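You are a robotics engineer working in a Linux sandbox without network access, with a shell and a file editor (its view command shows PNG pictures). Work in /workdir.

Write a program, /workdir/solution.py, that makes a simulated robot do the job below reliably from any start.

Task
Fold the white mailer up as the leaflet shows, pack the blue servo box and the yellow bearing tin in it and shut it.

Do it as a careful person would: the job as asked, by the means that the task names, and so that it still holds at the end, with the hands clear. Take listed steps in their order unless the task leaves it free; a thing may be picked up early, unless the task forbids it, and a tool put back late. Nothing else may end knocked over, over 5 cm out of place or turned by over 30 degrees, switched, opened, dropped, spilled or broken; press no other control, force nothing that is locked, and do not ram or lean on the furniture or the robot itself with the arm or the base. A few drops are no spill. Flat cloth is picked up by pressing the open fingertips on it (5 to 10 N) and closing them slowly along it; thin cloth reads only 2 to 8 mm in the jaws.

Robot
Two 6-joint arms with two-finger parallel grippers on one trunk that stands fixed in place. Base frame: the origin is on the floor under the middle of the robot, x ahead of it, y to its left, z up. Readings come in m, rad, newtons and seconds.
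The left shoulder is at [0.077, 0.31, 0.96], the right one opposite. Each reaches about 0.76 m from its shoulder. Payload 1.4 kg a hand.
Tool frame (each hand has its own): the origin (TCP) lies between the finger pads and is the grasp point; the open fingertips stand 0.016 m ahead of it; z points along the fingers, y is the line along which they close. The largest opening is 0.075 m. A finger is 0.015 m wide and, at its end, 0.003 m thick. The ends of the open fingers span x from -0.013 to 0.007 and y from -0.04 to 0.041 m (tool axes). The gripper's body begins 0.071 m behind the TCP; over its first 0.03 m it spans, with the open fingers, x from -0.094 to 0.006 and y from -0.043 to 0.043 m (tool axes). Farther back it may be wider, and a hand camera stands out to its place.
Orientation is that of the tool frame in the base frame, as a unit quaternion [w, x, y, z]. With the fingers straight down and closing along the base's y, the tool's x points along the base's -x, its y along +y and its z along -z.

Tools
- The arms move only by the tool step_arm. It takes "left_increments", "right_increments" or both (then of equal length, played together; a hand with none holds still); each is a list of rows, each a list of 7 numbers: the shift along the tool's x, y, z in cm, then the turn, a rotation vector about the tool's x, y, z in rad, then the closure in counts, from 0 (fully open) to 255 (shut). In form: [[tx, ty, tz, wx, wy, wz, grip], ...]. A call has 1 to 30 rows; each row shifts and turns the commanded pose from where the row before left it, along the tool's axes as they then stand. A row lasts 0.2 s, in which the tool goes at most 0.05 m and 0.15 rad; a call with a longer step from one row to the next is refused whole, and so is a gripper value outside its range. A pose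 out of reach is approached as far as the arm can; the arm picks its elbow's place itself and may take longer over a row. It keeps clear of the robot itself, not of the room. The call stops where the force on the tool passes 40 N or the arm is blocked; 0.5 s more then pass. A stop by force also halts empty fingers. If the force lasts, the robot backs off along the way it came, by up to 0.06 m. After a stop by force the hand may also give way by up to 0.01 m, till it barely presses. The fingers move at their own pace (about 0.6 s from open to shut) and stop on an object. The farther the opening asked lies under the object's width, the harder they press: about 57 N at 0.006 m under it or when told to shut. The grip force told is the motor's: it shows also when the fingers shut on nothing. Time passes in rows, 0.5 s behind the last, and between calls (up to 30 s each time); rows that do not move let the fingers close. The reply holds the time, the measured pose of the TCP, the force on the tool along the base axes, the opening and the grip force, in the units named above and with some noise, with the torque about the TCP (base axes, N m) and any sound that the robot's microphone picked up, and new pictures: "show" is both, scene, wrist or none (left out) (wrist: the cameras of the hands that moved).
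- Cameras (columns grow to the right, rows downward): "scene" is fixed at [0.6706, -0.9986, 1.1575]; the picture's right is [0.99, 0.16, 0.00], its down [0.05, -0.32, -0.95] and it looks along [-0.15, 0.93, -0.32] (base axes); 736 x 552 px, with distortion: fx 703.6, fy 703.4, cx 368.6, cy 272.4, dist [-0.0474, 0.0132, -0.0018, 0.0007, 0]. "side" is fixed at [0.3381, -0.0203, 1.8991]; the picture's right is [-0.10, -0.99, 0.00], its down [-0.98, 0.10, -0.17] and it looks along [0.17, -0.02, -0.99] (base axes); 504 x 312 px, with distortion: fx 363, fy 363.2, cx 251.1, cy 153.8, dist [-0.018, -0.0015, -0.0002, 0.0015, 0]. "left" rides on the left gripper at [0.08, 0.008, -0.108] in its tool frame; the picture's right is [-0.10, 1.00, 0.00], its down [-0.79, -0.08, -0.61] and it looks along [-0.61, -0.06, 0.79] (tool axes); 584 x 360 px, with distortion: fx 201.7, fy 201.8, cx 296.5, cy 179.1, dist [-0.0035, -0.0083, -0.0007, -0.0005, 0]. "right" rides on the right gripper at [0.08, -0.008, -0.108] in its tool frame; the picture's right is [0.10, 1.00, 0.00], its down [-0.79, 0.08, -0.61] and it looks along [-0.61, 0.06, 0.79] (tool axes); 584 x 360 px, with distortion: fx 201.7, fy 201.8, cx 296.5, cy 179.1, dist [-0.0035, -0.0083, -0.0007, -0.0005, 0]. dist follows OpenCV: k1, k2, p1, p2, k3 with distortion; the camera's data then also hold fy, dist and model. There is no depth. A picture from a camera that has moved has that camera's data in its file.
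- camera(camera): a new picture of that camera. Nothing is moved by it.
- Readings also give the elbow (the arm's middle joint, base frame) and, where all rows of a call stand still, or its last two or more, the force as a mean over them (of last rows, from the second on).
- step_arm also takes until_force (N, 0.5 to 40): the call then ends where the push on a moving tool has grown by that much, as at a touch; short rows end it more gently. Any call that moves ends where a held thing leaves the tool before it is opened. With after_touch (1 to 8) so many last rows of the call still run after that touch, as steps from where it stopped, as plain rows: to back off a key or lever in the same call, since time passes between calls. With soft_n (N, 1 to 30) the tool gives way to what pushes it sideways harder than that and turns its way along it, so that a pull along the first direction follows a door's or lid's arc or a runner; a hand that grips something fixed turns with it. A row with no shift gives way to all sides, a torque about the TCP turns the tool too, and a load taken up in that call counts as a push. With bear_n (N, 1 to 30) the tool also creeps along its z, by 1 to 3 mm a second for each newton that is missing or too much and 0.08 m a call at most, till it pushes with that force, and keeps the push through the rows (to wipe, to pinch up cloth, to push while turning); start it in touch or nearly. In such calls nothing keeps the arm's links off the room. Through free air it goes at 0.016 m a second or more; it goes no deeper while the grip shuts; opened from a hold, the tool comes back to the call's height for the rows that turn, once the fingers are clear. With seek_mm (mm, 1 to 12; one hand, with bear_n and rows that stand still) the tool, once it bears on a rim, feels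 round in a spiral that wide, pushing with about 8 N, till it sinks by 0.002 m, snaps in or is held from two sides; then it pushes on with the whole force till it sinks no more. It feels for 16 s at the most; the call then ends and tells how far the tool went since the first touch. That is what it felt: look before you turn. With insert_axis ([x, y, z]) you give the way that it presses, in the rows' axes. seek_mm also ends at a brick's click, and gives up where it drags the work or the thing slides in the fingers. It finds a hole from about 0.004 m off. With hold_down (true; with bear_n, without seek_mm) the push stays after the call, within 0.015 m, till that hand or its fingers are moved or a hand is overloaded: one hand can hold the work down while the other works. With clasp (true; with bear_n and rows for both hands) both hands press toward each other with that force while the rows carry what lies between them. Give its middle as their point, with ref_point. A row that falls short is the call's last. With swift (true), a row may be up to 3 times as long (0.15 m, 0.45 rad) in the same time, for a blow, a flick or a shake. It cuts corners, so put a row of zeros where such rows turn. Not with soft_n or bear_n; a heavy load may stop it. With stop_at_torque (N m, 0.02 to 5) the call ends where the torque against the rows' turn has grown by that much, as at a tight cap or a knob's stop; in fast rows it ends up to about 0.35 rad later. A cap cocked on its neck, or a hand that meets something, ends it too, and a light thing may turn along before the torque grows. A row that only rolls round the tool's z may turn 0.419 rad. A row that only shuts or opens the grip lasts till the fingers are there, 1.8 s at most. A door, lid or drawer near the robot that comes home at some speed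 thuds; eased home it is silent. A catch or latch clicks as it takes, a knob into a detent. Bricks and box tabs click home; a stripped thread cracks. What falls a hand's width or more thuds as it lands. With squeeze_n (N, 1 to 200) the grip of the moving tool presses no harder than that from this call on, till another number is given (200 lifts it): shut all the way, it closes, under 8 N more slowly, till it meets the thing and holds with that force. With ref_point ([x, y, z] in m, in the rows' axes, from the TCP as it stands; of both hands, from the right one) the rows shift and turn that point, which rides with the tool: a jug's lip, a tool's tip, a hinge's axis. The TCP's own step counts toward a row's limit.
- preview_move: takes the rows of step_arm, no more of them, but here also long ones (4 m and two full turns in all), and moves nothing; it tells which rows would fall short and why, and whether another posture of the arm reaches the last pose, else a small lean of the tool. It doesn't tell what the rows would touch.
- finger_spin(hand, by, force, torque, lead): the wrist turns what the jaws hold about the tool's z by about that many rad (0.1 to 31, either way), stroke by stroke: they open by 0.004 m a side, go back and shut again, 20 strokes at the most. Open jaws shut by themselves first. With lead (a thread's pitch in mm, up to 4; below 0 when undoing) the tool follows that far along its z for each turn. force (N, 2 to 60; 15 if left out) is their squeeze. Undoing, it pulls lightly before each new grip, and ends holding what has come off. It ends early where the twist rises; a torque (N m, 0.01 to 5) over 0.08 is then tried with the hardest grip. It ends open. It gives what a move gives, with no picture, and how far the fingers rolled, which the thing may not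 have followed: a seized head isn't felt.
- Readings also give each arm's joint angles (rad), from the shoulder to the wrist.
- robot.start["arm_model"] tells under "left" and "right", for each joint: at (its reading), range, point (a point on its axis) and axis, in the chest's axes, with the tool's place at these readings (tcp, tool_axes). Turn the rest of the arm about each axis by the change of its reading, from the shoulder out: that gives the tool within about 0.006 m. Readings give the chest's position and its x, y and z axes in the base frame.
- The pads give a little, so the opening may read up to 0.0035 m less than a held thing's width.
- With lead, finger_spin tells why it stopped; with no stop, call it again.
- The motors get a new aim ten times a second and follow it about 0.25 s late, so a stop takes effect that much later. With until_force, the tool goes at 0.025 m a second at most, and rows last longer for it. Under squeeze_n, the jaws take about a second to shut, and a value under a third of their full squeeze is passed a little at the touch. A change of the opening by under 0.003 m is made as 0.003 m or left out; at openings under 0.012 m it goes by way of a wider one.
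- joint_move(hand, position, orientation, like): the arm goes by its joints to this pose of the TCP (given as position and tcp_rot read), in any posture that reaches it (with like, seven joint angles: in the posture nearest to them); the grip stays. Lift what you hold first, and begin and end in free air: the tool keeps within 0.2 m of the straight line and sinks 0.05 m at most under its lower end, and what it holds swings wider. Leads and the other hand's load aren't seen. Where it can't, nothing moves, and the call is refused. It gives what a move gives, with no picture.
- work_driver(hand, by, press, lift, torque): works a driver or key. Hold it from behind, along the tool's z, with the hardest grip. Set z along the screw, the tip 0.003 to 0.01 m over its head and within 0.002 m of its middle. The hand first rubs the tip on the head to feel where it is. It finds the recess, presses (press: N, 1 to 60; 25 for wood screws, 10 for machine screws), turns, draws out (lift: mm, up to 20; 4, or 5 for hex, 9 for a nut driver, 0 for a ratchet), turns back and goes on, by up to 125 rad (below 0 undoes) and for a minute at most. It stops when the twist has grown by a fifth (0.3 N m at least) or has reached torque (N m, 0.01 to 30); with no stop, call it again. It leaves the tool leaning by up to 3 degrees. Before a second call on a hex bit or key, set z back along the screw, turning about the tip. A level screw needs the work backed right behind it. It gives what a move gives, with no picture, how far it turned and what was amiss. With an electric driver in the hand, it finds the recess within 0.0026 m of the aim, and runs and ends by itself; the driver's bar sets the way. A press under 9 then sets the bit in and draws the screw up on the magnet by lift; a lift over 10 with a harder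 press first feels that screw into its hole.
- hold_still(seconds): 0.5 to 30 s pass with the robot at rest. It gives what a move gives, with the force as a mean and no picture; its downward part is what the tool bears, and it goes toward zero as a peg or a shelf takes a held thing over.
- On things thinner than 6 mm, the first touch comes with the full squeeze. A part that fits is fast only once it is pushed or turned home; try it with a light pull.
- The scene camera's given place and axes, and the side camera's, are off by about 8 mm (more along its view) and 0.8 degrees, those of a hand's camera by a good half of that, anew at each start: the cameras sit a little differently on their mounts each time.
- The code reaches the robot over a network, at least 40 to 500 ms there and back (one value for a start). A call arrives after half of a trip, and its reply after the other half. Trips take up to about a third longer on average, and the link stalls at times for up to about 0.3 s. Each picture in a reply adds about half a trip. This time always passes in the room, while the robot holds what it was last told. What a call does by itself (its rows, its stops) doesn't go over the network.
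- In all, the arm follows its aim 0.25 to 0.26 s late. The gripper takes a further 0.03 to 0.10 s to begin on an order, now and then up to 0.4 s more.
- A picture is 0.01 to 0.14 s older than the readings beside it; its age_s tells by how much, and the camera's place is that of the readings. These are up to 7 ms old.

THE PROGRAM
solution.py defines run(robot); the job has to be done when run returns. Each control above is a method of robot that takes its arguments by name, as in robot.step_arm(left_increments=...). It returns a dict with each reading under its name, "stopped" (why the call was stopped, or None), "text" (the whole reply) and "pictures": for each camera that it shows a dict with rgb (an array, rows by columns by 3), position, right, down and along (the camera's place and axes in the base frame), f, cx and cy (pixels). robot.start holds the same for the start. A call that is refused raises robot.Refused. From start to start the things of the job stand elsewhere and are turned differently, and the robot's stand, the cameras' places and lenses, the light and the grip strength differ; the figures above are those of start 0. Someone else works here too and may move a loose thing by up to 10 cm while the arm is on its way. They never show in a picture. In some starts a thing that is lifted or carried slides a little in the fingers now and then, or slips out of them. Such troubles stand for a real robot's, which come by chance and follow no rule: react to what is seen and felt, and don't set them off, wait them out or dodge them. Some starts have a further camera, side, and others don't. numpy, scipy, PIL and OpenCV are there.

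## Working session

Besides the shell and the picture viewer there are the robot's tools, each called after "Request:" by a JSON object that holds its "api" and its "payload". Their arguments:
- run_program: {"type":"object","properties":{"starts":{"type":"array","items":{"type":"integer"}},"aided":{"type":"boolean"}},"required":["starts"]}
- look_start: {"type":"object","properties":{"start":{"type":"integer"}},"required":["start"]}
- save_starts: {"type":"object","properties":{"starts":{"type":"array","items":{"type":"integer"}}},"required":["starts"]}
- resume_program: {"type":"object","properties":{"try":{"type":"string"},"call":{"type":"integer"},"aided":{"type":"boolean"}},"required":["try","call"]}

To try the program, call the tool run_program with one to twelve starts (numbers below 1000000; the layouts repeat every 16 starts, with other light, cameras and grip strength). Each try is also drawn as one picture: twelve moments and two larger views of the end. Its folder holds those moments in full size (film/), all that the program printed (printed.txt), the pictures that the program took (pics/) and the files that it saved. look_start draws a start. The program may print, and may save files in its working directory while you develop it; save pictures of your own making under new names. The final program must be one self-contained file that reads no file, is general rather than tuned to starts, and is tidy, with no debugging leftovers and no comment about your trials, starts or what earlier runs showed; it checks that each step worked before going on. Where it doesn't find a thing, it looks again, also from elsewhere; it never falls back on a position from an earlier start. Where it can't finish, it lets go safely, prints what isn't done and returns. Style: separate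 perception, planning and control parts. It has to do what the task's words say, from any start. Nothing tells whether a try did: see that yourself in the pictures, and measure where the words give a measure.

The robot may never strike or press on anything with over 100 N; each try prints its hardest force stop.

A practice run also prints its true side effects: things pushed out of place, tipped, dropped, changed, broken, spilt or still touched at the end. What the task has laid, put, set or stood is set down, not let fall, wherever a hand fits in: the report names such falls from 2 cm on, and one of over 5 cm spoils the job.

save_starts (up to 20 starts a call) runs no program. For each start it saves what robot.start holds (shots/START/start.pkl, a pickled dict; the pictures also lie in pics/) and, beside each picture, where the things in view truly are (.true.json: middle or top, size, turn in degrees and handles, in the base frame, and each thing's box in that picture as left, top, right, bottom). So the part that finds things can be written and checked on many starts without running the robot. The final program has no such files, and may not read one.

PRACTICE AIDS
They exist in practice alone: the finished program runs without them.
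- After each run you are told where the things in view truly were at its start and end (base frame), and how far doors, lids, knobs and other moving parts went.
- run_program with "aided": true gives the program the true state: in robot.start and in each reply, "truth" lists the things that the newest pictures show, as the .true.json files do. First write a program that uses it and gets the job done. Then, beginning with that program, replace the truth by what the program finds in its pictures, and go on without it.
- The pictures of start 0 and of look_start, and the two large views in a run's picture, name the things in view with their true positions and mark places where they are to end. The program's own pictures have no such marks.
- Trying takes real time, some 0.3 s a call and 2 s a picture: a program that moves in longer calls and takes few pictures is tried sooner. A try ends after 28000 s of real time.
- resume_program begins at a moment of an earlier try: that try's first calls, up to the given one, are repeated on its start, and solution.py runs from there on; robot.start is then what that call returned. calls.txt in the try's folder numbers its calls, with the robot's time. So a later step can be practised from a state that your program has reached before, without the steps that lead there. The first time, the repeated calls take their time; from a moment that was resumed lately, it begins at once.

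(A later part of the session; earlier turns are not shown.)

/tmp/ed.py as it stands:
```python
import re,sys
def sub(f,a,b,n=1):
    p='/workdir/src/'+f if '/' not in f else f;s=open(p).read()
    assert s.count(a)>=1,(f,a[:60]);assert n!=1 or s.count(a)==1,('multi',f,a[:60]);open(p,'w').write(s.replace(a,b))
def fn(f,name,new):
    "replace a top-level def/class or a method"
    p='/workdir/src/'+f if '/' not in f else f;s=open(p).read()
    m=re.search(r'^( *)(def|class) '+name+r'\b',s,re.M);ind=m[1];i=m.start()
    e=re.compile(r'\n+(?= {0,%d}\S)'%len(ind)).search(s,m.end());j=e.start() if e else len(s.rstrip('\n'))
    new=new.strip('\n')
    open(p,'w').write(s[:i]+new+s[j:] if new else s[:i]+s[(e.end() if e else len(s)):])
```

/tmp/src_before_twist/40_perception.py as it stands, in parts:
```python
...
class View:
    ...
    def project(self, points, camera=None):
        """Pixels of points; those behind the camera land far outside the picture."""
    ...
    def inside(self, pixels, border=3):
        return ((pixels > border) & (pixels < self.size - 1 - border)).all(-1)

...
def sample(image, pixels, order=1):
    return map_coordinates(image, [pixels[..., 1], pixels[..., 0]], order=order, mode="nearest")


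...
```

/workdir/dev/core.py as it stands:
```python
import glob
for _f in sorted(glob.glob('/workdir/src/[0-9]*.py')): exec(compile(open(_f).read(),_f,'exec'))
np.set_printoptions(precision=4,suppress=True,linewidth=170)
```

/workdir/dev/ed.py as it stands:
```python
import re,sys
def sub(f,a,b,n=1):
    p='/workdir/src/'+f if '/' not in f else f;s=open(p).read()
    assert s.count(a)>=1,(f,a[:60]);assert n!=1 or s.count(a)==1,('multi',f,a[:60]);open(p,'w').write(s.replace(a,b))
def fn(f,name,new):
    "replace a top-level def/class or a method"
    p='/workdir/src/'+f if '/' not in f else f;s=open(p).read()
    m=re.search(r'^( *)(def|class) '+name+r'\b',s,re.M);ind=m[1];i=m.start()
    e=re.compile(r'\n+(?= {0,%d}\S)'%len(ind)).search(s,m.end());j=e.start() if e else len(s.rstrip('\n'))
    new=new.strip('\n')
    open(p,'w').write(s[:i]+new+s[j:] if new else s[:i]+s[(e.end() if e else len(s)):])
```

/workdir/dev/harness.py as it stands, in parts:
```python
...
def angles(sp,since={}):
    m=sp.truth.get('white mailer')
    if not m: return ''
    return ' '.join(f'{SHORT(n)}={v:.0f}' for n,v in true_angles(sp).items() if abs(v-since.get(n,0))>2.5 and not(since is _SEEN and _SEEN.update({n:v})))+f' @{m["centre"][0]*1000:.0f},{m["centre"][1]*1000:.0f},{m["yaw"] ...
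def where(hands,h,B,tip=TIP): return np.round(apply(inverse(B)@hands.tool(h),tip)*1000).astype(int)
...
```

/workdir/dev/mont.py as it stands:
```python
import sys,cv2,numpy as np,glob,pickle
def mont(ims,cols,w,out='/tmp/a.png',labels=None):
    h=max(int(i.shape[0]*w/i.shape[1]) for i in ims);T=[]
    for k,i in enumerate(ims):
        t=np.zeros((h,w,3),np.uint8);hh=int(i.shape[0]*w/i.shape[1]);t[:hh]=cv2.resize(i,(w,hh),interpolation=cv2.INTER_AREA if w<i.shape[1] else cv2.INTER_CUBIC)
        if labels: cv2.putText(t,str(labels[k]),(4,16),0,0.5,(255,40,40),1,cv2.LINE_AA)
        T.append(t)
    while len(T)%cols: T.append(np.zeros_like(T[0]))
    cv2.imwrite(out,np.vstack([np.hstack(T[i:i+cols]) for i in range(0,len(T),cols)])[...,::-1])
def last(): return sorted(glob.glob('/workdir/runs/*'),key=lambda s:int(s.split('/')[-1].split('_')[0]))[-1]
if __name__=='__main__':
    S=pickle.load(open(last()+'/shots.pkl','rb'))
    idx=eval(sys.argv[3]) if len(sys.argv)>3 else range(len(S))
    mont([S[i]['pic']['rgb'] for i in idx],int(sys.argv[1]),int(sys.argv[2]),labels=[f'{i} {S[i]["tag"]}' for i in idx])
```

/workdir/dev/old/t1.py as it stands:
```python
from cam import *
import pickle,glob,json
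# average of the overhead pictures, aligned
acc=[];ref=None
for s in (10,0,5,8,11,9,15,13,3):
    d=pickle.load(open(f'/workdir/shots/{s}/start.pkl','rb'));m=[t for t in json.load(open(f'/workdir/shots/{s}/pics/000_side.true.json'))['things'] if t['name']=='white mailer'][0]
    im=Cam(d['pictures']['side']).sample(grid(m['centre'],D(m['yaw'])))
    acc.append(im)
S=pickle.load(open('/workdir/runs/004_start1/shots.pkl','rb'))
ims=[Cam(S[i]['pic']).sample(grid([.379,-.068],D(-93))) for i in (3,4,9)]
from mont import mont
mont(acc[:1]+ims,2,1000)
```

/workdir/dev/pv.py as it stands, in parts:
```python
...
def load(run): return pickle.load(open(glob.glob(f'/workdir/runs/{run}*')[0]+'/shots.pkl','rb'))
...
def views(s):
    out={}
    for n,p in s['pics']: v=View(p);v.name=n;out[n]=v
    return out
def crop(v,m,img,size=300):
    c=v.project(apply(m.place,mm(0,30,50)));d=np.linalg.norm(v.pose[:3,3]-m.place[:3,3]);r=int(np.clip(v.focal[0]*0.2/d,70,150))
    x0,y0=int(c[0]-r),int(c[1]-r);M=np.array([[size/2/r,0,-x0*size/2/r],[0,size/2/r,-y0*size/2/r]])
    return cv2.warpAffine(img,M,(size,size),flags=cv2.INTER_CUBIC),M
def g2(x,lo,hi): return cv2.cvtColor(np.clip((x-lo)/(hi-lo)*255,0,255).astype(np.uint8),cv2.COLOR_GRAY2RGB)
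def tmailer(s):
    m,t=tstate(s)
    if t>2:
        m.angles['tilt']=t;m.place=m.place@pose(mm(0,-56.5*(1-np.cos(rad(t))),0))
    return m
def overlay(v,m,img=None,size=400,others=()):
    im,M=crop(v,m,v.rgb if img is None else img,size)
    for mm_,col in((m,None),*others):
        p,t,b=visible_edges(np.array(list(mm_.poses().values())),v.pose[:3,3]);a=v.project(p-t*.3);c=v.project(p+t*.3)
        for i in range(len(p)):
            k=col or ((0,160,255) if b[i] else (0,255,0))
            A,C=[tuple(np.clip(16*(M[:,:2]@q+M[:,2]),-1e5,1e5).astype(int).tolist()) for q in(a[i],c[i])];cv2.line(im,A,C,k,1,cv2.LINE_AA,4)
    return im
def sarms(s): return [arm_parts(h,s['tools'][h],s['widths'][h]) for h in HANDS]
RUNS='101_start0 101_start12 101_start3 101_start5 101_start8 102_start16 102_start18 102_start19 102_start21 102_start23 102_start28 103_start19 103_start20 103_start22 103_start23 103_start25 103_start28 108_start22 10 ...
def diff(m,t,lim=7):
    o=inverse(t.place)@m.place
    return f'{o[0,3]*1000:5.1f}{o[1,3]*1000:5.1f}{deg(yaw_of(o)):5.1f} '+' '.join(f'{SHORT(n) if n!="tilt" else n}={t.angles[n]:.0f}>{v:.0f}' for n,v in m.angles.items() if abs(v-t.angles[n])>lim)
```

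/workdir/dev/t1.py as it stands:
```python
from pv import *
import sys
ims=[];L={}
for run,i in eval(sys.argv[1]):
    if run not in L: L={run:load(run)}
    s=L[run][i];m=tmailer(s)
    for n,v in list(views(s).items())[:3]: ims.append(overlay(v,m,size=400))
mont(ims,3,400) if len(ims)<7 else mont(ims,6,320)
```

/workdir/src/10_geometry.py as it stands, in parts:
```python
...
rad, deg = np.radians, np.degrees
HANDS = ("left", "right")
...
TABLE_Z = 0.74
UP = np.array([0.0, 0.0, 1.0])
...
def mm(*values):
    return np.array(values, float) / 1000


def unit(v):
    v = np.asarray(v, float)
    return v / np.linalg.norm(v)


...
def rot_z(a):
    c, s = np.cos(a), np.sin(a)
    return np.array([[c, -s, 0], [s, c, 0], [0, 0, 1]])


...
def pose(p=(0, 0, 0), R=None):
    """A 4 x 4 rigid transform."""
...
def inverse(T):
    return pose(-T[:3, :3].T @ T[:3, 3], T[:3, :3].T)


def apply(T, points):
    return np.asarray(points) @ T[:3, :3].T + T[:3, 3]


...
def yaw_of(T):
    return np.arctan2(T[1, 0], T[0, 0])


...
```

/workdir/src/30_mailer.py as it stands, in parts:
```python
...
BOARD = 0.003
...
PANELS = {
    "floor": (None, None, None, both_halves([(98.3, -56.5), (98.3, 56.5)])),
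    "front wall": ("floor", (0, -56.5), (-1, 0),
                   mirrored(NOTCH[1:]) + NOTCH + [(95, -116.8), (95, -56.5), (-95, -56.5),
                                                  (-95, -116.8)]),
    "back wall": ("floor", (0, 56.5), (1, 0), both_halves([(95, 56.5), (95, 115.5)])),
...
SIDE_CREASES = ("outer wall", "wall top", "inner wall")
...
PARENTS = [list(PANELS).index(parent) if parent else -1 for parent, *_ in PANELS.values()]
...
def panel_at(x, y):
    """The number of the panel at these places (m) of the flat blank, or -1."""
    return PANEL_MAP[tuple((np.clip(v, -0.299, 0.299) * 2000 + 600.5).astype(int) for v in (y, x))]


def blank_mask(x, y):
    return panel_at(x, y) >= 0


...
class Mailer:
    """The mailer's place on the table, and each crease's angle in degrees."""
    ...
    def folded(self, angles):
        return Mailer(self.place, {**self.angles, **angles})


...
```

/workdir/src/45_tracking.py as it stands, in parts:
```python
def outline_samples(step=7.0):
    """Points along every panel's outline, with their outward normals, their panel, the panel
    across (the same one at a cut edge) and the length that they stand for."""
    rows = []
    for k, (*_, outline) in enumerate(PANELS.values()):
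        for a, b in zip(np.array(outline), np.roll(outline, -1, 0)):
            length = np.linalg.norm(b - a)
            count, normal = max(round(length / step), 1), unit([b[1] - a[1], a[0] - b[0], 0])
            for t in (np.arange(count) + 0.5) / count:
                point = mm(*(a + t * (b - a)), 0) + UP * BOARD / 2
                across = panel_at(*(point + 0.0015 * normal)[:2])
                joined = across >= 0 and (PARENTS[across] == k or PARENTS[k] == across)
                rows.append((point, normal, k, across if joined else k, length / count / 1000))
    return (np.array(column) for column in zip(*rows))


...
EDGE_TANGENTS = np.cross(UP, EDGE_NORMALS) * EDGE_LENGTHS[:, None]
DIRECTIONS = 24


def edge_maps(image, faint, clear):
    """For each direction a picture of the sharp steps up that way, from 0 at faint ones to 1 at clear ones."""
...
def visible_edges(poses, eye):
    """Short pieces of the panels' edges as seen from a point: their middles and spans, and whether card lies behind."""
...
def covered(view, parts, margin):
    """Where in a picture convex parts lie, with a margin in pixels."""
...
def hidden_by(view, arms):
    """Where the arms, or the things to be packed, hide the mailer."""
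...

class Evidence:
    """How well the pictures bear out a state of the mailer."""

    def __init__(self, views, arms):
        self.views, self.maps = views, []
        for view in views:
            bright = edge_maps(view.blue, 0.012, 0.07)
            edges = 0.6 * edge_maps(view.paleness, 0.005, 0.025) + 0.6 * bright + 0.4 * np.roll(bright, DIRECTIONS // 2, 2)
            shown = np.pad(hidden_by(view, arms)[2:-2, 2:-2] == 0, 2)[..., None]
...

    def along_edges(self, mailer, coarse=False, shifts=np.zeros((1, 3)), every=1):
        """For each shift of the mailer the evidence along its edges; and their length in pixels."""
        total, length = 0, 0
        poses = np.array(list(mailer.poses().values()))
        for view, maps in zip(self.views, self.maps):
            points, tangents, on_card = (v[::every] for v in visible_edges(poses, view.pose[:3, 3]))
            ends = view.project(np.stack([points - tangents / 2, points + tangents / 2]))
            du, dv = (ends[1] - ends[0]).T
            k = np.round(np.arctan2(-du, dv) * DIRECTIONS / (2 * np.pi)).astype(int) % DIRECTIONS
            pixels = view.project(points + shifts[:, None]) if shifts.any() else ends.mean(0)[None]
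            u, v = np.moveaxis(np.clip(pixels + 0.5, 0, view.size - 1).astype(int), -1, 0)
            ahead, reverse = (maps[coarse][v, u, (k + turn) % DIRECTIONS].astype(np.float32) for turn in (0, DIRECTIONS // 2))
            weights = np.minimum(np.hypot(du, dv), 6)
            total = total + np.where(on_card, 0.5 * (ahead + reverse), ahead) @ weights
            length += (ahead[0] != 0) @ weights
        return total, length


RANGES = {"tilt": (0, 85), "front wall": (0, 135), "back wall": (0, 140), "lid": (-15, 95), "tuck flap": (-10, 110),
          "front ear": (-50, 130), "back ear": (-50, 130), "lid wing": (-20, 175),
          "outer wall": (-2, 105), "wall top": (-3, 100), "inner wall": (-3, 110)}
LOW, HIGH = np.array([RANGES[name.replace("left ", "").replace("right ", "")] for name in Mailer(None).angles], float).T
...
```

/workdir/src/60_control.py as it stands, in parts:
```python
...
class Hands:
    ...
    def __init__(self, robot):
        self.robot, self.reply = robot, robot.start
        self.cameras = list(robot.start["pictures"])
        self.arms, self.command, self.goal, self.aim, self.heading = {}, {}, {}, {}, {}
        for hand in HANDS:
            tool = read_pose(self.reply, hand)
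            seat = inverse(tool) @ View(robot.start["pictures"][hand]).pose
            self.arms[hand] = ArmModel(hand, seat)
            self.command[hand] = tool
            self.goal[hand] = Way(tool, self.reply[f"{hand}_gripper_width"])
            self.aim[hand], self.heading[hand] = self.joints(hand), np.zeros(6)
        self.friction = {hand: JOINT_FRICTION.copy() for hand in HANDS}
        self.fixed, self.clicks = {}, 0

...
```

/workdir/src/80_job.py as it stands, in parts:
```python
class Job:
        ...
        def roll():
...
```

View /tmp/a.png

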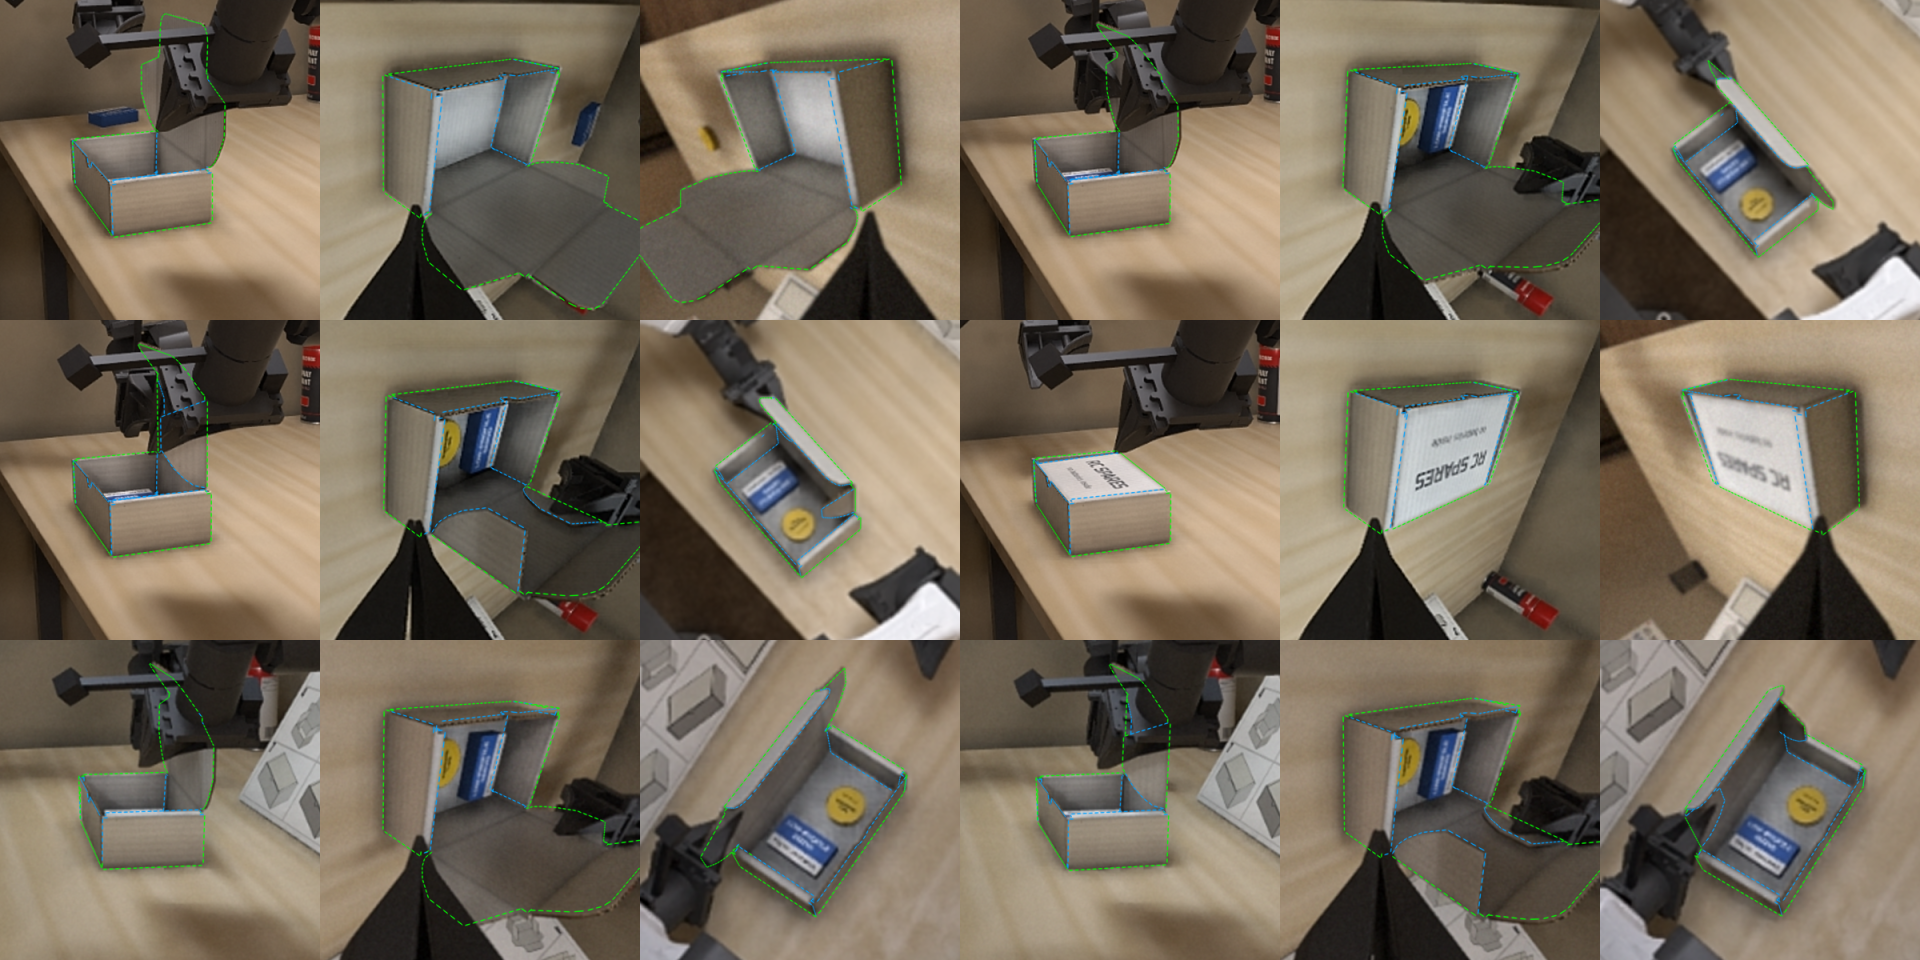

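```bash
cd /workdir/dev; python3 - <<'E'
from ed import *
import re
p='/workdir/src/45_tracking.py';s=open(p).read()
s=s[:s.index('    def along_edges(')]+'''    def along_edges(self, mailer, coarse=False, shifts=np.zeros((1, 3))):
        """For each shift of the mailer the evidence along its edges; and its mean along the outer ones."""
        total, outer = 0, []
        poses = np.array(list(mailer.poses().values()))
        for view, maps in zip(self.views, self.maps):
            points, tangents, on_card = (v[::2 if len(shifts) > 100 else 1] for v in visible_edges(poses, view.pose[:3, 3]))
            ends = view.project(np.stack([points - tangents / 2, points + tangents / 2]))
            du, dv = (ends[1] - ends[0]).T
            k = np.round(np.arctan2(-du, dv) * DIRECTIONS / (2 * np.pi)).astype(int) % DIRECTIONS
            pixels = view.project(points + shifts[:, None]) if len(shifts) > 1 else ends.mean(0)[None]
            u, v = np.moveaxis(np.clip(pixels + 0.5, 0, view.size - 1).astype(int), -1, 0)
            ahead, reverse = (maps[coarse][v, u, (k + turn) % DIRECTIONS].astype(np.float32) for turn in (0, DIRECTIONS // 2))
            total = total + np.where(on_card, 0.5 * (ahead + reverse), ahead) @ np.minimum(np.hypot(du, dv), 6)
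            outer.append(ahead[0, ~on_card & (ahead[0] != 0)])
        outer = np.concatenate(outer)
        return total, outer.sum() / (len(outer) + 30)


ANGLES = list(Mailer(None).angles)
RANGES = {"tilt": (0, 85), "front wall": (0, 135), "back wall": (0, 140), "lid": (-15, 95), "tuck flap": (-10, 110),
          "front ear": (-50, 130), "back ear": (-50, 130), "lid wing": (-20, 175),
          "outer wall": (0, 95), "wall top": (0, 90), "inner wall": (0, 100)}
LOW, HIGH = np.array([RANGES[re.sub("^left |^right ", "", name)] for name in ANGLES], float).T
PAIRED = [{"back wall": 1, "tilt": 1}, {"back wall": 1, "lid": -1}, {"lid": 1, "tuck flap": -1},
          *[{f"{hand} outer wall": 1, f"{hand} {crease}": -1} for hand in HANDS for crease in SIDE_CREASES[1:]]]
MOVES = np.array([[move.get(name, 0) for name in ANGLES] for move in [*({name: 1} for name in ANGLES), *PAIRED]], float)


class Fit:
    """The state of the mailer near a guess that the pictures bear out best.

    Each angle may lie about its spread off the guess, and stays if that is zero.
    """

    def __init__(self, evidence, guess, spreads):
        self.evidence, self.place = evidence, guess.place
        self.guess = self.angles = np.array([guess.angles[name] for name in ANGLES])
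        self.spreads = np.array([spreads[name] for name in ANGLES])

    def mailer(self, angles=None):
        return Mailer(self.place, dict(zip(ANGLES, self.angles if angles is None else angles)))

    def score(self, coarse=False, angles=None):
        off = ((self.angles if angles is None else angles) - self.guess) / np.maximum(self.spreads, 1)
        return self.evidence.along_edges(self.mailer(angles), coarse)[0][0] - 12 * np.log1p(off**2).sum()

    def quality(self):
        return self.evidence.along_edges(self.mailer())[1]

    def slide(self, coarse, shifts, turns):
        """Take the best place on a grid of shifts (mm) and turns (degrees)."""
        shifts = np.array([mm(x, y, 0) for x in shifts for y in shifts])
        turned = [Mailer(self.place @ pose(R=rot_z(rad(turn))), self.mailer().angles) for turn in turns]
        scores = np.array([self.evidence.along_edges(mailer, coarse, shifts)[0] for mailer in turned])
        turn, shift = np.unravel_index(scores.argmax(), scores.shape)
        self.place = pose(shifts[shift]) @ turned[turn].place

    def bend(self, coarse, offsets, least_spread=1):
        """Take the best angle for one crease, or pair of creases, after the other."""
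        for move in MOVES:
            if self.spreads[move != 0].min() >= least_spread:
                tries = self.angles + offsets[:, None] * move
                tries = tries[((tries >= np.minimum(LOW, self.angles)) & (tries <= np.maximum(HIGH, self.angles))).all(1)]
                self.angles = max(tries, key=lambda angles: self.score(coarse, angles))

    def rough(self, shifts, turns):
        self.slide(True, shifts, turns)
        self.bend(True, spaced(120, 5), least_spread=15)
        self.slide(True, spaced(8, 2), spaced(3, 1))
        self.bend(True, spaced(20, 4), least_spread=15)
        return self

    def fine(self):
        self.bend(True, spaced(12, 4))
        self.slide(False, spaced(4, 1), spaced(1.5, 0.5))
        self.bend(False, spaced(6, 2))
        self.slide(False, spaced(1.5, 0.5), spaced(0.5, 0.25))
        self.bend(False, spaced(1, 1))
        return self


def spaced(reach, step):
    return step * np.arange(-round(reach / step), round(reach / step) + 1)


def track(evidence, before, aim, fixed=()):
    """The mailer as it is now, or None. It was as before, and an action may have brought some angles to an aim."""
    spreads = {name: 0 if name in fixed else 30 if name in aim else 4 for name in ANGLES}
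    guesses = [before, before.folded(aim)] if aim else [before]
    for shifts, turns in ((spaced(32, 4), spaced(9, 3)), (spaced(130, 6.5), spaced(48, 4))):
        fit = max((Fit(evidence, guess, spreads).rough(shifts, turns) for guess in guesses), key=lambda fit: fit.score(True)).fine()
        if fit.quality() > 0.17:
            return fit
    return fit
'''
open(p,'w').write(s)
E
cat > t3.py <<'E'
from pv import *
import sys,time
cv2.setNumThreads(1)
NOM={'front wall':(25,80),'back wall':(20,54,82),'lid':(48,91),'tuck flap':(36,88),'front ear':(-15,80),'back ear':(-15,82),'lid wing':(20,103,172),'outer wall':(10,32,45,90),'wall top':(49,82),'inner wall':(23,98),'tilt':(0,19)}
for run in sys.argv[1:]:
  S=load(run);cur=None;out=[];T=0
  for i,s in enumerate(S):
    if s['kind']!='look': continue
    t0=time.time();t=tmailer(s);V=views(s)
    if 'nos' in run or i%2: V.pop('side',0)
    ev=Evidence(list(V.values()),sarms(s))
    g=Mailer(*s['prior']);old=cur or g
    aim={n:min(NOM[re.sub('^left |^right ','',n)],key=lambda v:abs(v-t.angles[n])) for n in ANGLES if abs(old.angles[n]-t.angles[n])>10}
    if 'back wall' in aim: aim.setdefault('tilt',0)
    fixed=[f'{h} {c}' for h in HANDS for c in(*SIDE_CREASES,'front ear','back ear') if t.angles[h+' outer wall']>85 and t.angles[h+' inner wall']>85 and f'{h} inner wall' not in aim]
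    g=Mailer(g.place,{**old.angles,**{n:t.angles[n] for n in fixed}})
    f=track(ev,g,aim,fixed);m=cur=f.mailer();T+=time.time()-t0
    o=inverse(t.place)@m.place;d=diff(m,t,8)
    if len(d)>16 or abs(o[:2,3]).max()>.0035 or abs(yaw_of(o))>rad(1.6) or f.quality()<.22: print(run,i,f'q={f.quality():.2f} {f.score():.0f}/{ev.along_edges(t)[0][0]:.0f}',d,flush=True)
  print(run,'time',round(T))
E
timeout 560 python3 t3.py 108_start26 108_start22 102_start16 108_start27 > /tmp/o1 & timeout 560 python3 t3.py 108_start23 108_start25 103_start20 101_start0 >/tmp/o2; wait; cat /tmp/o1 /tmp/o2 | cut -c5-150
```

```text
start26 18 q=0.33 717/629   0.0 -1.0  0.2 LFE=80>0 LBE=86>-2
start26 21 q=0.39 473/417   1.0 -1.0  0.2 RIW=26>17
start26 22 q=0.34 406/377  -1.0 -0.0  0.5 RIW=26>17
start26 23 q=0.37 419/382   0.0 -0.5  0.5 LWT=4>13 RIW=26>18
start26 24 q=0.36 575/459   1.0 -0.5  0.5 LWT=47>55 RIW=26>18
start26 26 q=0.27 702/641   0.1 -1.1  0.8 LFE=90>81
start26 27 q=0.20 571/457  -0.8 -2.9 -0.3 ROW=90>80
start26 30 q=0.22 534/531   0.0 -1.0 -0.0 
start26 36 q=0.23 352/310  -0.5 -0.5  0.5 LLW=2>11
start26 time 54
start22 19 q=0.39 1173/567   0.5  0.5  0.2 BW=133>85
start22 30 q=0.43 627/548  -1.5  1.5 -0.3 LIW=25>17
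start22 31 q=0.29 637/612  -0.1  2.0 -1.0 LWT=80>51 LIW=99>17
start22 42 q=0.20 375/302  -1.6  0.8 -0.0 
start22 43 q=0.16 222/121  -0.3 -3.8 -0.2 
start22 time 65
start16 17 q=0.33 975/551  -1.5 -0.1 -0.3 BW=133>85
start16 20 q=0.19 404/255  -3.0  2.5  0.0 
start16 26 q=0.28 442/351  -1.5  2.5 -0.3 LWT=1>11 RWT=45>53
start16 27 q=0.32 424/272  -1.0  2.5 -0.5 RWT=45>53
start16 28 q=0.28 384/285  -0.1  3.0 -0.5 RWT=45>54
start16 29 q=0.21 203/110  -5.5  2.5 -0.8 LBE=90>75 LOW=90>35 LWT=81>54 LIW=98>14 RWT=44>54
start16 30 q=0.24 375/235  -1.5 -1.5 -0.5 ROW=90>78
start16 time 51
start27 9 q=0.44 1239/1243   0.5 -0.0  0.0 LIW=29>20
start27 10 q=0.45 1430/1347  -0.0 -0.0  0.5 LIW=30>20
start27 11 q=0.43 1102/799   0.0 -0.5 -0.0 LIW=31>20
start27 12 q=0.38 1097/1007  -0.8  0.1 -0.5 LIW=30>19
start27 13 q=0.33 439/342  -0.0  0.0 -0.0 LIW=30>19
start27 14 q=0.38 1202/1089  -1.6 -0.0 -0.3 LIW=30>20
start27 15 q=0.38 992/873  -1.1 -0.2 -0.3 LWT=0>9 LIW=30>20
start27 16 q=0.38 1212/1089  -1.6 -0.0 -0.3 LIW=30>20
start27 17 q=0.39 990/867  -1.6 -0.0 -0.3 LIW=30>20
start27 18 q=0.38 1202/1072  -1.6 -0.0 -0.3 LIW=30>20
start27 19 q=0.39 1003/876  -1.6 -0.0 -0.3 LIW=30>20
start27 20 q=0.38 1205/1075  -1.6 -0.0 -0.2 LIW=30>20
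start27 time 41
start23 13 q=0.33 439/177  -1.1  0.5 -0.5 LLW=10>0
start23 15 q=0.35 985/426  -0.5  0.5 -0.8 BW=125>88
start23 19 q=0.19 324/228   0.5  3.0  0.0 
start23 23 q=0.24 220/188  -1.1  0.9  0.0 TF=0>9
start23 29 q=0.20 434/383   3.6 -0.6  0.5 LOW=90>78
start23 30 q=0.23 538/465   0.4  1.0  0.0 RWT=77>88
start23 42 q=0.15 250/164  -1.7  2.3 -0.5 
start23 43 q=0.15 194/140   0.5  2.0 -0.8 
start23 44 q=0.26 494/364   0.5  1.5 -0.5 TF=88>110
start23 time 60
start25 8 q=0.24 638/1288   7.2 -1.2  0.0 
start25 15 q=0.30 835/214  -1.5 -0.6  0.8 BW=133>84
start25 17 q=0.24 348/324  -0.4 -6.1 -1.0 RBE=-8>-16
start25 22 q=0.29 440/374  -0.7 -4.1 -0.5 LWT=1>13
start25 23 q=0.28 402/280  -0.2 -3.5 -0.2 
start25 25 q=0.17 337/335   0.8  1.6 -0.8 LOW=90>79
start25 26 q=0.20 586/555  -1.1 -0.7  0.2 
start25 27 q=0.18 423/371  -0.1 -2.0 -0.2 ROW=90>80 RIW=93>57
start25 30 q=0.20 560/487  -0.6 -3.0 -0.5 ROW=90>80
start25 36 q=0.23 283/214  -1.5 -1.0 -0.5 LLW=2>11
start25 37 q=0.17 216/138  -3.0  0.1  0.5 
start25 38 q=0.38 704/639  -3.0 -1.2 -0.5 TF=51>43
start25 time 62
start20 14 q=0.23 714/185   0.1 -1.0  1.0 BW=133>85
start20 23 q=0.31 238/56   1.5  4.5 -1.0 
start20 25 q=0.31 305/164   2.0 -0.5  0.3 LWT=49>62 LIW=26>17
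start20 26 q=0.29 292/227   0.0 -1.0  0.3 LIW=27>17
start20 27 q=0.18 227/340   2.3  8.1 -1.5 FW=87>79 LFE=90>72 LBE=90>80 LOW=90>53 LIW=99>21
start20 28 q=0.28 522/458   0.5  1.0 -0.8 LBE=90>80 RBE=90>81
start20 time 53
start0 13 q=0.34 995/467  -2.0 -0.1 -0.3 BW=125>87
start0 time 32
```

```bash
cd /workdir/dev; python3 - <<'E'
from ed import *
sub('45_tracking.py','''DIRECTIONS = 24
''','''FACE_STEP = 0.012
FACE_POINTS = np.array([(x, y, BOARD / 2) for x in FACE_STEP * np.arange(-19, 20) for y in FACE_STEP * np.arange(-10, 24) if blank_mask(x, y)])
FACE_PANELS = panel_at(*FACE_POINTS[:, :2].T)
DIRECTIONS = 24
''')
E
cat > t2.py <<'E'
from pv import *
R={k:[] for k in('inner','outer','table')};ims=[]
for run in RUNS[4::3]:
    S=[s for s in load(run) if s['kind']=='look']
    for s in S[9::4]:
        m=tmailer(s);arms=sarms(s);P=np.array(list(m.poses().values()))
        for n,v in views(s).items():
            hid=hidden_by(v,arms);pts=np.einsum('nij,nj->ni',P[FACE_PANELS,:3,:3],FACE_POINTS)+P[FACE_PANELS,:3,3];a=v.project(pts)
            ok=v.inside(a)&(sample(hid,a,0)==0)
            g=np.array([(x,y,TABLE_Z) for x in np.arange(.33,.6,.01) for y in np.arange(-.3,.3,.01)]);b=v.project(g)
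            card=covered(v,[apply(T,np.c_[PANELS[k][3],np.zeros(len(PANELS[k][3]))]/1000) for k,T in zip(PANELS,P)],3)
            tb=v.inside(b)&(sample(hid,b,0)==0)&(sample(card,b,0)==0)
            wood=np.median(sample(v.paleness,b[tb]))
            R['table'].append(sample(v.paleness,b[tb])-wood);R['inner'].append(sample(v.paleness,a[ok])-wood)
            if n!='side' and len(ims)<18 and len(R['table'])%3==0: ims.append(crop(v,m,g2(v.paleness-wood,0,.16),260)[0])
for k in('table','inner'): print(k,np.percentile(np.concatenate(R[k]),[2,5,10,25,50,75,90,95]).round(2))
mont(ims,6,260)
E
python3 t2.py
```

```text
table [-0.16 -0.11 -0.07 -0.03  0.    0.03  0.05  0.06]
inner [-0.09 -0.01  0.04  0.12  0.22  0.27  0.29  0.3 ]
```

View /tmp/a.png

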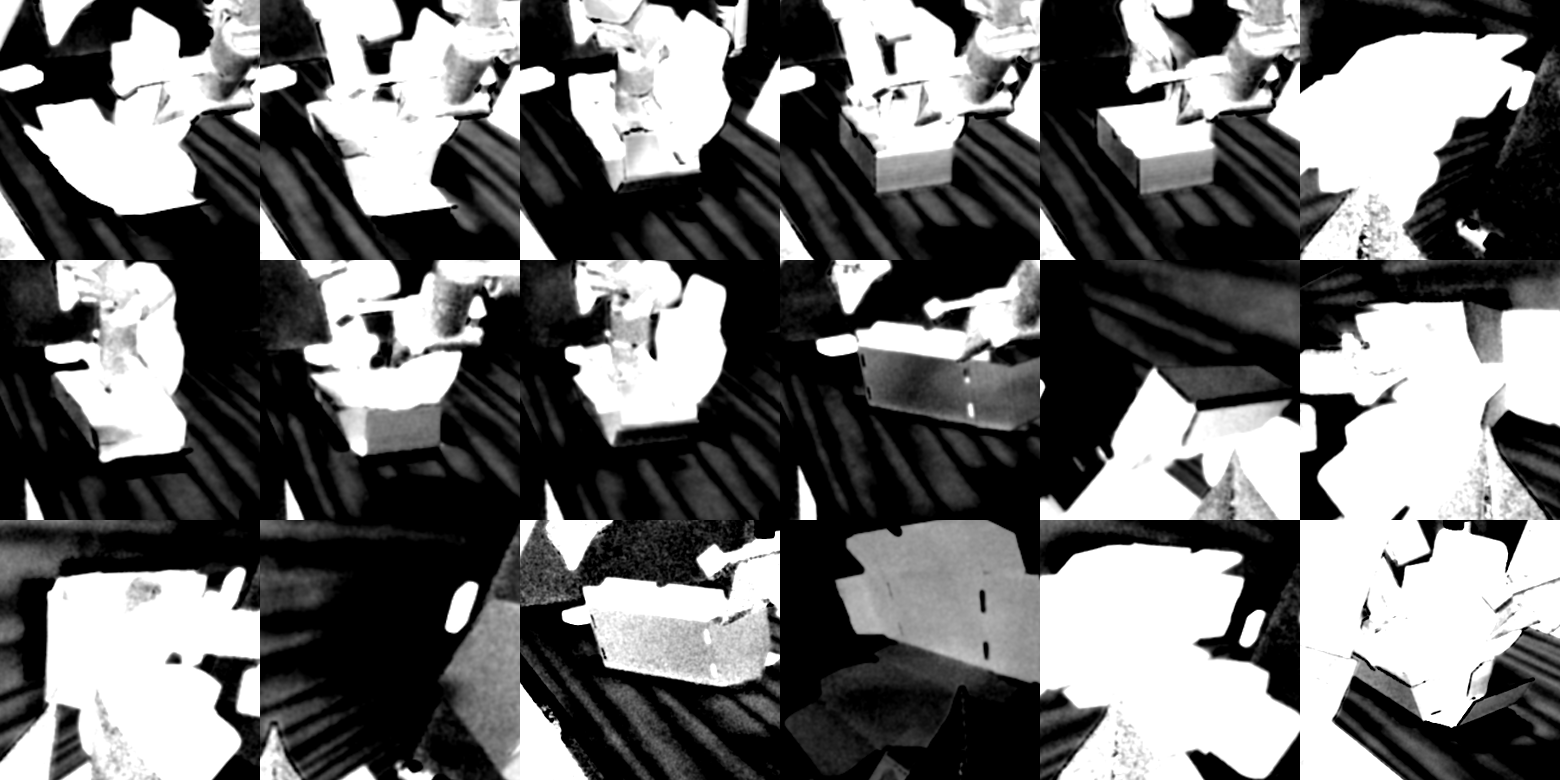

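```bash
cd /workdir/dev; python3 - <<'E'
from ed import *
p='/workdir/src/45_tracking.py';s=open(p).read()
a=s.index('def outline_samples');b=s.index('DIRECTIONS = 24')
s=s[:a]+'''def mailer_samples(edge_step=7.0, face_step=0.016):
    """Points along the panels' outlines and all over their faces, on the flat blank.

    With each go its outward normal (zero on a face), its panel, the panel across (the same one
    unless it lies on a crease) and the length or area that it stands for.
    """
    rows = [(np.array([x, y, BOARD / 2]), np.zeros(3), panel_at(x, y), panel_at(x, y), face_step**2)
            for x in face_step * np.arange(-15, 16) for y in face_step * np.arange(-7, 18) if blank_mask(x, y)]
    for k, (*_, outline) in enumerate(PANELS.values()):
        for a, b in zip(np.array(outline), np.roll(outline, -1, 0)):
            length = np.linalg.norm(b - a)
            count, normal = max(round(length / edge_step), 1), unit([b[1] - a[1], a[0] - b[0], 0])
            for t in (np.arange(count) + 0.5) / count:
                point = mm(*(a + t * (b - a)), 0) + UP * BOARD / 2
                across = panel_at(*(point + 0.0015 * normal)[:2])
                joined = across >= 0 and (PARENTS[across] == k or PARENTS[k] == across)
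                rows.append((point, normal, k, across if joined else k, length / count / 1000))
    return (np.array(column) for column in zip(*rows))


SAMPLES, OUTWARD, OWN, ACROSS, EXTENT = mailer_samples()
ON_EDGE = OUTWARD.any(1)
SPANS = np.where(ON_EDGE[:, None], np.cross(UP, OUTWARD), UP) * EXTENT[:, None]
'''+s[b:]
open(p,'w').write(s)
fn('45_tracking.py','visible_edges','''def visible_parts(poses, eye):
    """The mailer as seen from a point.

    Returns the middles and spans of short pieces of its edges, and whether card lies behind them;
    and the middles and solid angles of patches of those faces that look paler than the table.
    """
    R, t = poses[:, :3, :3], poses[:, :3, 3]
    eyes = np.einsum("kji,kj->ki", R, eye - t) - UP * BOARD / 2
    inner = eyes[:, 2] > 0
    pale = inner | (R[:, 2, 2] < -0.3)
    use = np.flatnonzero(np.where(ON_EDGE, (OWN == ACROSS) | ~inner[OWN] & inner[ACROSS], pale[OWN]))
    own, across, face = OWN[use], ACROSS[use], np.where(inner[OWN[use]], 1, -1)[:, None]
    local = SAMPLES[use] + BOARD / 2 * (face * UP + (own != across)[:, None] * OUTWARD[use])
    points = np.einsum("nij,nj->ni", R[own], local) + t[own]
    spans = np.einsum("nij,nj->ni", R[own], SPANS[use]) * face
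    rays = (points - eye) @ R
    depth = -eyes[:, 2:] / (rays[..., 2] + 1e-12)
    hit = panel_at(eyes[:, :1] + depth * rays[..., 0], eyes[:, 1:2] + depth * rays[..., 1]) == np.arange(len(R))[:, None]
    hit[own, np.arange(len(use))] = hit[across, np.arange(len(use))] = False
    nearest = np.where(hit & (depth > 0), depth, np.inf).min(0)
    edge, patch = (nearest > 1) & ON_EDGE[use], (nearest > 1) & ~ON_EDGE[use]
    back = eye - points[patch]
    return ((points[edge], spans[edge], np.isfinite(nearest[edge])),
            (points[patch], (spans[patch] * back).sum(1) / np.linalg.norm(back, axis=1)**3))
''')
s=open(p).read()
a=s.index('class Evidence');b=s.index('ANGLES = ')
s=s[:a]+'''def wood_level(view, shown):
    """How pale the table looks."""
    pixels = view.project(np.array([(x, y, TABLE_Z) for x in np.arange(0.33, 0.6, 0.015) for y in np.arange(-0.33, 0.33, 0.015)]))
    pale = sample(view.paleness, pixels[sample(shown, pixels, 0) > 0])
    return np.percentile(pale, 30) if len(pale) else -1


class Evidence:
    """How well one picture bears out a state of the mailer."""

    def __init__(self, view, arms):
        self.view, shown = view, np.pad(1 - hidden_by(view, arms)[2:-2, 2:-2], 2)
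        bright = edge_maps(view.blue, 0.012, 0.07)
        edges = 0.6 * edge_maps(view.paleness, 0.005, 0.025) + 0.6 * bright + 0.4 * np.roll(bright, DIRECTIONS // 2, 2)
        edges *= shown[..., None]
        usual = cv2.blur(edges, (19, 19))
        fine, coarse = cv2.GaussianBlur(edges, (7, 7), 1.4), cv2.blur(cv2.blur(edges, (5, 5)), (7, 7))
        self.edges = [(shown[..., None] * (np.minimum(gain * (near - usual), most) - 0.14)).astype(np.float16)
                      for near, gain, most in ((fine, 3.7, 0.9), (coarse, 8, 0.55))]
        self.wood = cv2.blur(shown * np.clip((wood_level(view, shown) + 0.1 - view.paleness) / 0.06, 0, 1), (5, 5))

    def _cells(self, points, shifts):
        pixels = np.clip(self.view.project(points + shifts[:, None]) + 0.5, 0, self.view.size - 1).astype(int)
        return pixels[..., 1], pixels[..., 0]

    def weigh(self, poses, coarse, shifts):
        """The evidence for each shift of the panels; and that on each piece of their outer edges."""
        edges, faces = visible_parts(poses, self.view.pose[:3, 3])
        points, spans, on_card = (v[::2 if len(shifts) > 100 else 1] for v in edges)
        patches, solid_angles = (v[::2 if len(shifts) > 100 else 1] for v in faces)
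        du, dv = np.subtract(*self.view.project(np.stack([points + spans / 2, points - spans / 2]))).T
        k = np.round(np.arctan2(-du, dv) * DIRECTIONS / (2 * np.pi)).astype(int)
        v, u = self._cells(points, shifts)
        ahead, reverse = (self.edges[coarse][v, u, (k + turn) % DIRECTIONS].astype(np.float32) for turn in (0, DIRECTIONS // 2))
        pro = np.where(on_card, 0.5 * (ahead + reverse), ahead) @ np.minimum(np.hypot(du, dv), 6)
        contra = self.wood[self._cells(patches, shifts)] @ np.minimum(solid_angles * self.view.focal[0]**2, 200)
        return pro - 0.04 * contra, ahead[0, ~on_card & (ahead[0] != 0)]


def weigh(evidence, mailer, coarse=False, shifts=np.zeros((1, 3))):
    """The evidence of all pictures for each shift of a mailer; and its mean along the outer edges."""
    poses = np.array(list(mailer.poses().values()))
    scores, outer = zip(*(picture.weigh(poses, coarse, shifts) for picture in evidence))
    return sum(scores), np.concatenate(outer).sum() / (sum(map(len, outer)) + 30)


'''+s[b:]
s=s.replace('self.evidence.along_edges(','weigh(self.evidence, ')
s=s.replace('''        """Take the best place on a grid of shifts (mm) and turns (degrees)."""
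        shifts = np.array([mm(x, y, 0) for x in shifts for y in shifts])
        turned = [Mailer(self.place @ pose(R=rot_z(rad(turn))), self.mailer().angles) for turn in turns]
        scores = np.array([weigh(self.evidence, mailer, coarse, shifts)[0] for mailer in turned])
        turn, shift = np.unravel_index(scores.argmax(), scores.shape)
        self.place = pose(shifts[shift]) @ turned[turn].place
''','''        """Take the best place on a grid of shifts (mm) and turns (degrees), which moves on if that lies at its rim."""
        shifts = np.array([mm(x, y, 0) for x in shifts for y in shifts])
        for _ in range(3):
            turned = [Mailer(self.place @ pose(R=rot_z(rad(turn))), self.mailer().angles) for turn in turns]
            scores = np.array([weigh(self.evidence, mailer, coarse, shifts)[0] for mailer in turned])
            turn, shift = np.unravel_index(scores.argmax(), scores.shape)
            self.place = pose(shifts[shift]) @ turned[turn].place
            if abs(shifts[shift]).max() < shifts.max() and abs(turns[turn]) < turns.max():
                break
''')
s=s.replace('''    guesses = [before, before''','''    for hand in HANDS:
        top, inner = f"{hand} wall top", f"{hand} inner wall"
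        if top not in aim or inner not in aim:
            spreads[inner if top in aim else top] = 0
    guesses = [before, before''')
s=s.replace('''        fit = max((Fit(evidence, guess, spreads).rough(shifts, turns) for guess in guesses), key=lambda fit: fit.score(True)).fine()''','''        fit = max((Fit(evidence, guess, spreads).rough(shifts, turns).fine() for guess in guesses),
                  key=lambda fit: fit.score(True) + fit.score(False))''')
s=s.replace('0.17:','0.14:')
open(p,'w').write(s)
E
sed -i 's/p,t,b=visible_edges(np.array(list(mm_.poses().values())),v.pose\[:3,3\])/p,t,b=visible_parts(np.array(list(mm_.poses().values())),v.pose[:3,3])[0]/' pv.py
sed -i 's/ev=Evidence(list(V.values()),sarms(s))/ev=[Evidence(v,sarms(s)) for v in V.values()]/; s/{ev.along_edges(t)\[0\]\[0\]:.0f}/{weigh(ev,t)[0][0]:.0f}/; s/d=diff(m,t,8)/d=diff(m,t,9)/; s/>.0035/>.004/; s/<.22/<.18/' t3.py
sed -i "s/    g=Mailer(\*s\['prior'\])/    if t.angles['back wall']>120: t.angles['back wall']=85\n&/" t3.py
timeout 570 python3 t3.py 108_start26 108_start22 102_start16 102_start18 > /tmp/o1 & timeout 570 python3 t3.py 108_start23 108_start25 103_start20 108_start28 >/tmp/o2; wait; cat /tmp/o1 /tmp/o2 | cut -c5-150
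```

```text
start26 27 q=0.20 512/440  -1.3 -2.4 -0.3 ROW=90>79
start26 36 q=0.23 291/259  -1.0 -0.6  0.5 TF=36>73
start26 37 q=0.26 297/226  -2.6  0.4  0.2 TF=36>71
start26 38 q=0.26 519/398  -0.5 -2.1  0.8 TF=88>110
start26 time 88
start22 43 q=-0.08 -94/-128 112.9-64.5 48.0 
start22 time 112
start16 29 q=0.21 178/95  -4.5  2.5 -0.5 LBE=90>77 LOW=90>34 LWT=81>50 LIW=98>20
start16 30 q=0.24 352/211  -1.5 -1.0 -0.8 ROW=90>78
start16 41 q=0.26 358/318  -1.5  1.5  0.0 TF=88>102
start16 time 96
start18 20 q=0.36 612/599  -0.0  0.5 -0.3 RIW=11>20
start18 21 q=0.34 367/278  -0.0  2.0 -0.3 RIW=11>21
start18 22 q=0.38 581/576   0.5  1.0  0.2 RIW=11>21
start18 23 q=0.37 475/408   0.5  2.0  0.2 RIW=11>21
start18 24 q=0.39 550/543   1.0  1.5  0.5 RIW=11>22
start18 25 q=0.26 228/248   0.5  1.5  0.7 ROW=38>47 RIW=11>33
start18 26 q=0.22 273/179  -2.5  1.5  0.7 RFE=90>79
start18 38 q=0.26 277/218   0.6  0.5  0.5 TF=37>91
start18 39 q=0.22 264/218   0.4 -0.9  0.5 TF=37>73
start18 40 q=0.32 671/525  -1.0 -1.0  0.5 TF=88>109
start18 time 91
start23 13 q=0.33 440/164  -0.6  0.5 -0.5 LLW=10>0
start23 20 q=0.22 412/349   0.4  3.0  0.3 RIW=22>12
start23 21 q=0.26 377/335   1.4  1.6 -0.2 RIW=22>12
start23 22 q=0.36 586/482  -1.1  1.9 -0.5 RIW=22>11
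start23 24 q=0.37 558/468  -0.6  2.0 -0.2 RIW=15>27
start23 29 q=0.18 351/353   1.6  4.2 -0.7 
start23 30 q=0.19 392/457  -0.5  5.0 -0.2 RWT=77>88
start23 42 q=0.16 206/117  -1.7  2.8 -0.8 
start23 43 q=0.16 156/89  -0.6  2.5 -0.8 
start23 44 q=0.26 502/349   0.5  0.5 -0.2 TF=88>108
start23 time 95
start25 17 q=0.26 375/309  -1.0 -5.1 -0.5 
start25 25 q=0.16 205/304  -0.9  8.0 -0.5 FW=87>78
start25 26 q=0.14 340/524  -1.1  5.8  0.2 
start25 27 q=0.16 367/359  -1.0  3.0 -0.5 ROW=90>80
start25 37 q=0.18 180/103  -2.0  0.6  0.8 
start25 time 108
start20 19 q=0.22 286/253   1.0 -4.5 -1.0 
start20 23 q=0.31 230/41   2.0  4.0 -0.5 
start20 27 q=0.29 422/317   2.4  1.1 -1.0 LFE=90>80
start20 28 q=0.25 455/443   0.4 -4.0 -0.8 
start20 37 q=0.28 197/112  -0.0  2.0 -0.2 LLW=2>12
start20 time 102
start28 26 q=0.19 596/510   1.1 -3.0 -0.0 ROW=90>80
start28 time 89
```

```bash
cd /workdir/dev; python3 - <<'E'
from ed import *
sub('45_tracking.py','''    use = np.flatnonzero(np.where(ON_EDGE, (OWN == ACROSS) | ~inner[OWN] & inner[ACROSS], pale[OWN]))
    own, across, face = OWN[use], ACROSS[use], np.where(inner[OWN[use]], 1, -1)[:, None]
    local = SAMPLES[use] + BOARD / 2 * (face * UP + (own != across)[:, None] * OUTWARD[use])
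''','''    flatness = (R[:, :, 2] @ R[:, :, 2].T)[OWN, ACROSS]
    corner = (inner[OWN] == inner[ACROSS]) & (OWN > ACROSS) & (flatness < 0.75)
    use = np.flatnonzero(np.where(ON_EDGE, (OWN == ACROSS) | ~inner[OWN] & inner[ACROSS] | corner, pale[OWN]))
    own, across, face = OWN[use], ACROSS[use], np.where(inner[OWN[use]], 1, -1)[:, None]
    local = SAMPLES[use] + BOARD / 2 * face * (UP - np.minimum(1 - flatness[use, None], 1) * OUTWARD[use])
''')
sub('45_tracking.py','''np.isfinite(nearest[edge])),''','''(np.isfinite(nearest) | corner[use])[edge]),''')
E
sed -i 's/ims.append(overlay(v,m,size=400))/ims.append(overlay(v,m,size=560))/; s/^mont.*/mont(ims,3,560) if len(ims)<10 else mont(ims,6,320)/' t1.py
python3 t1.py "[('102_start16',29),('108_start25',25),('108_start25',26)]"
```

```text
(no output)
```

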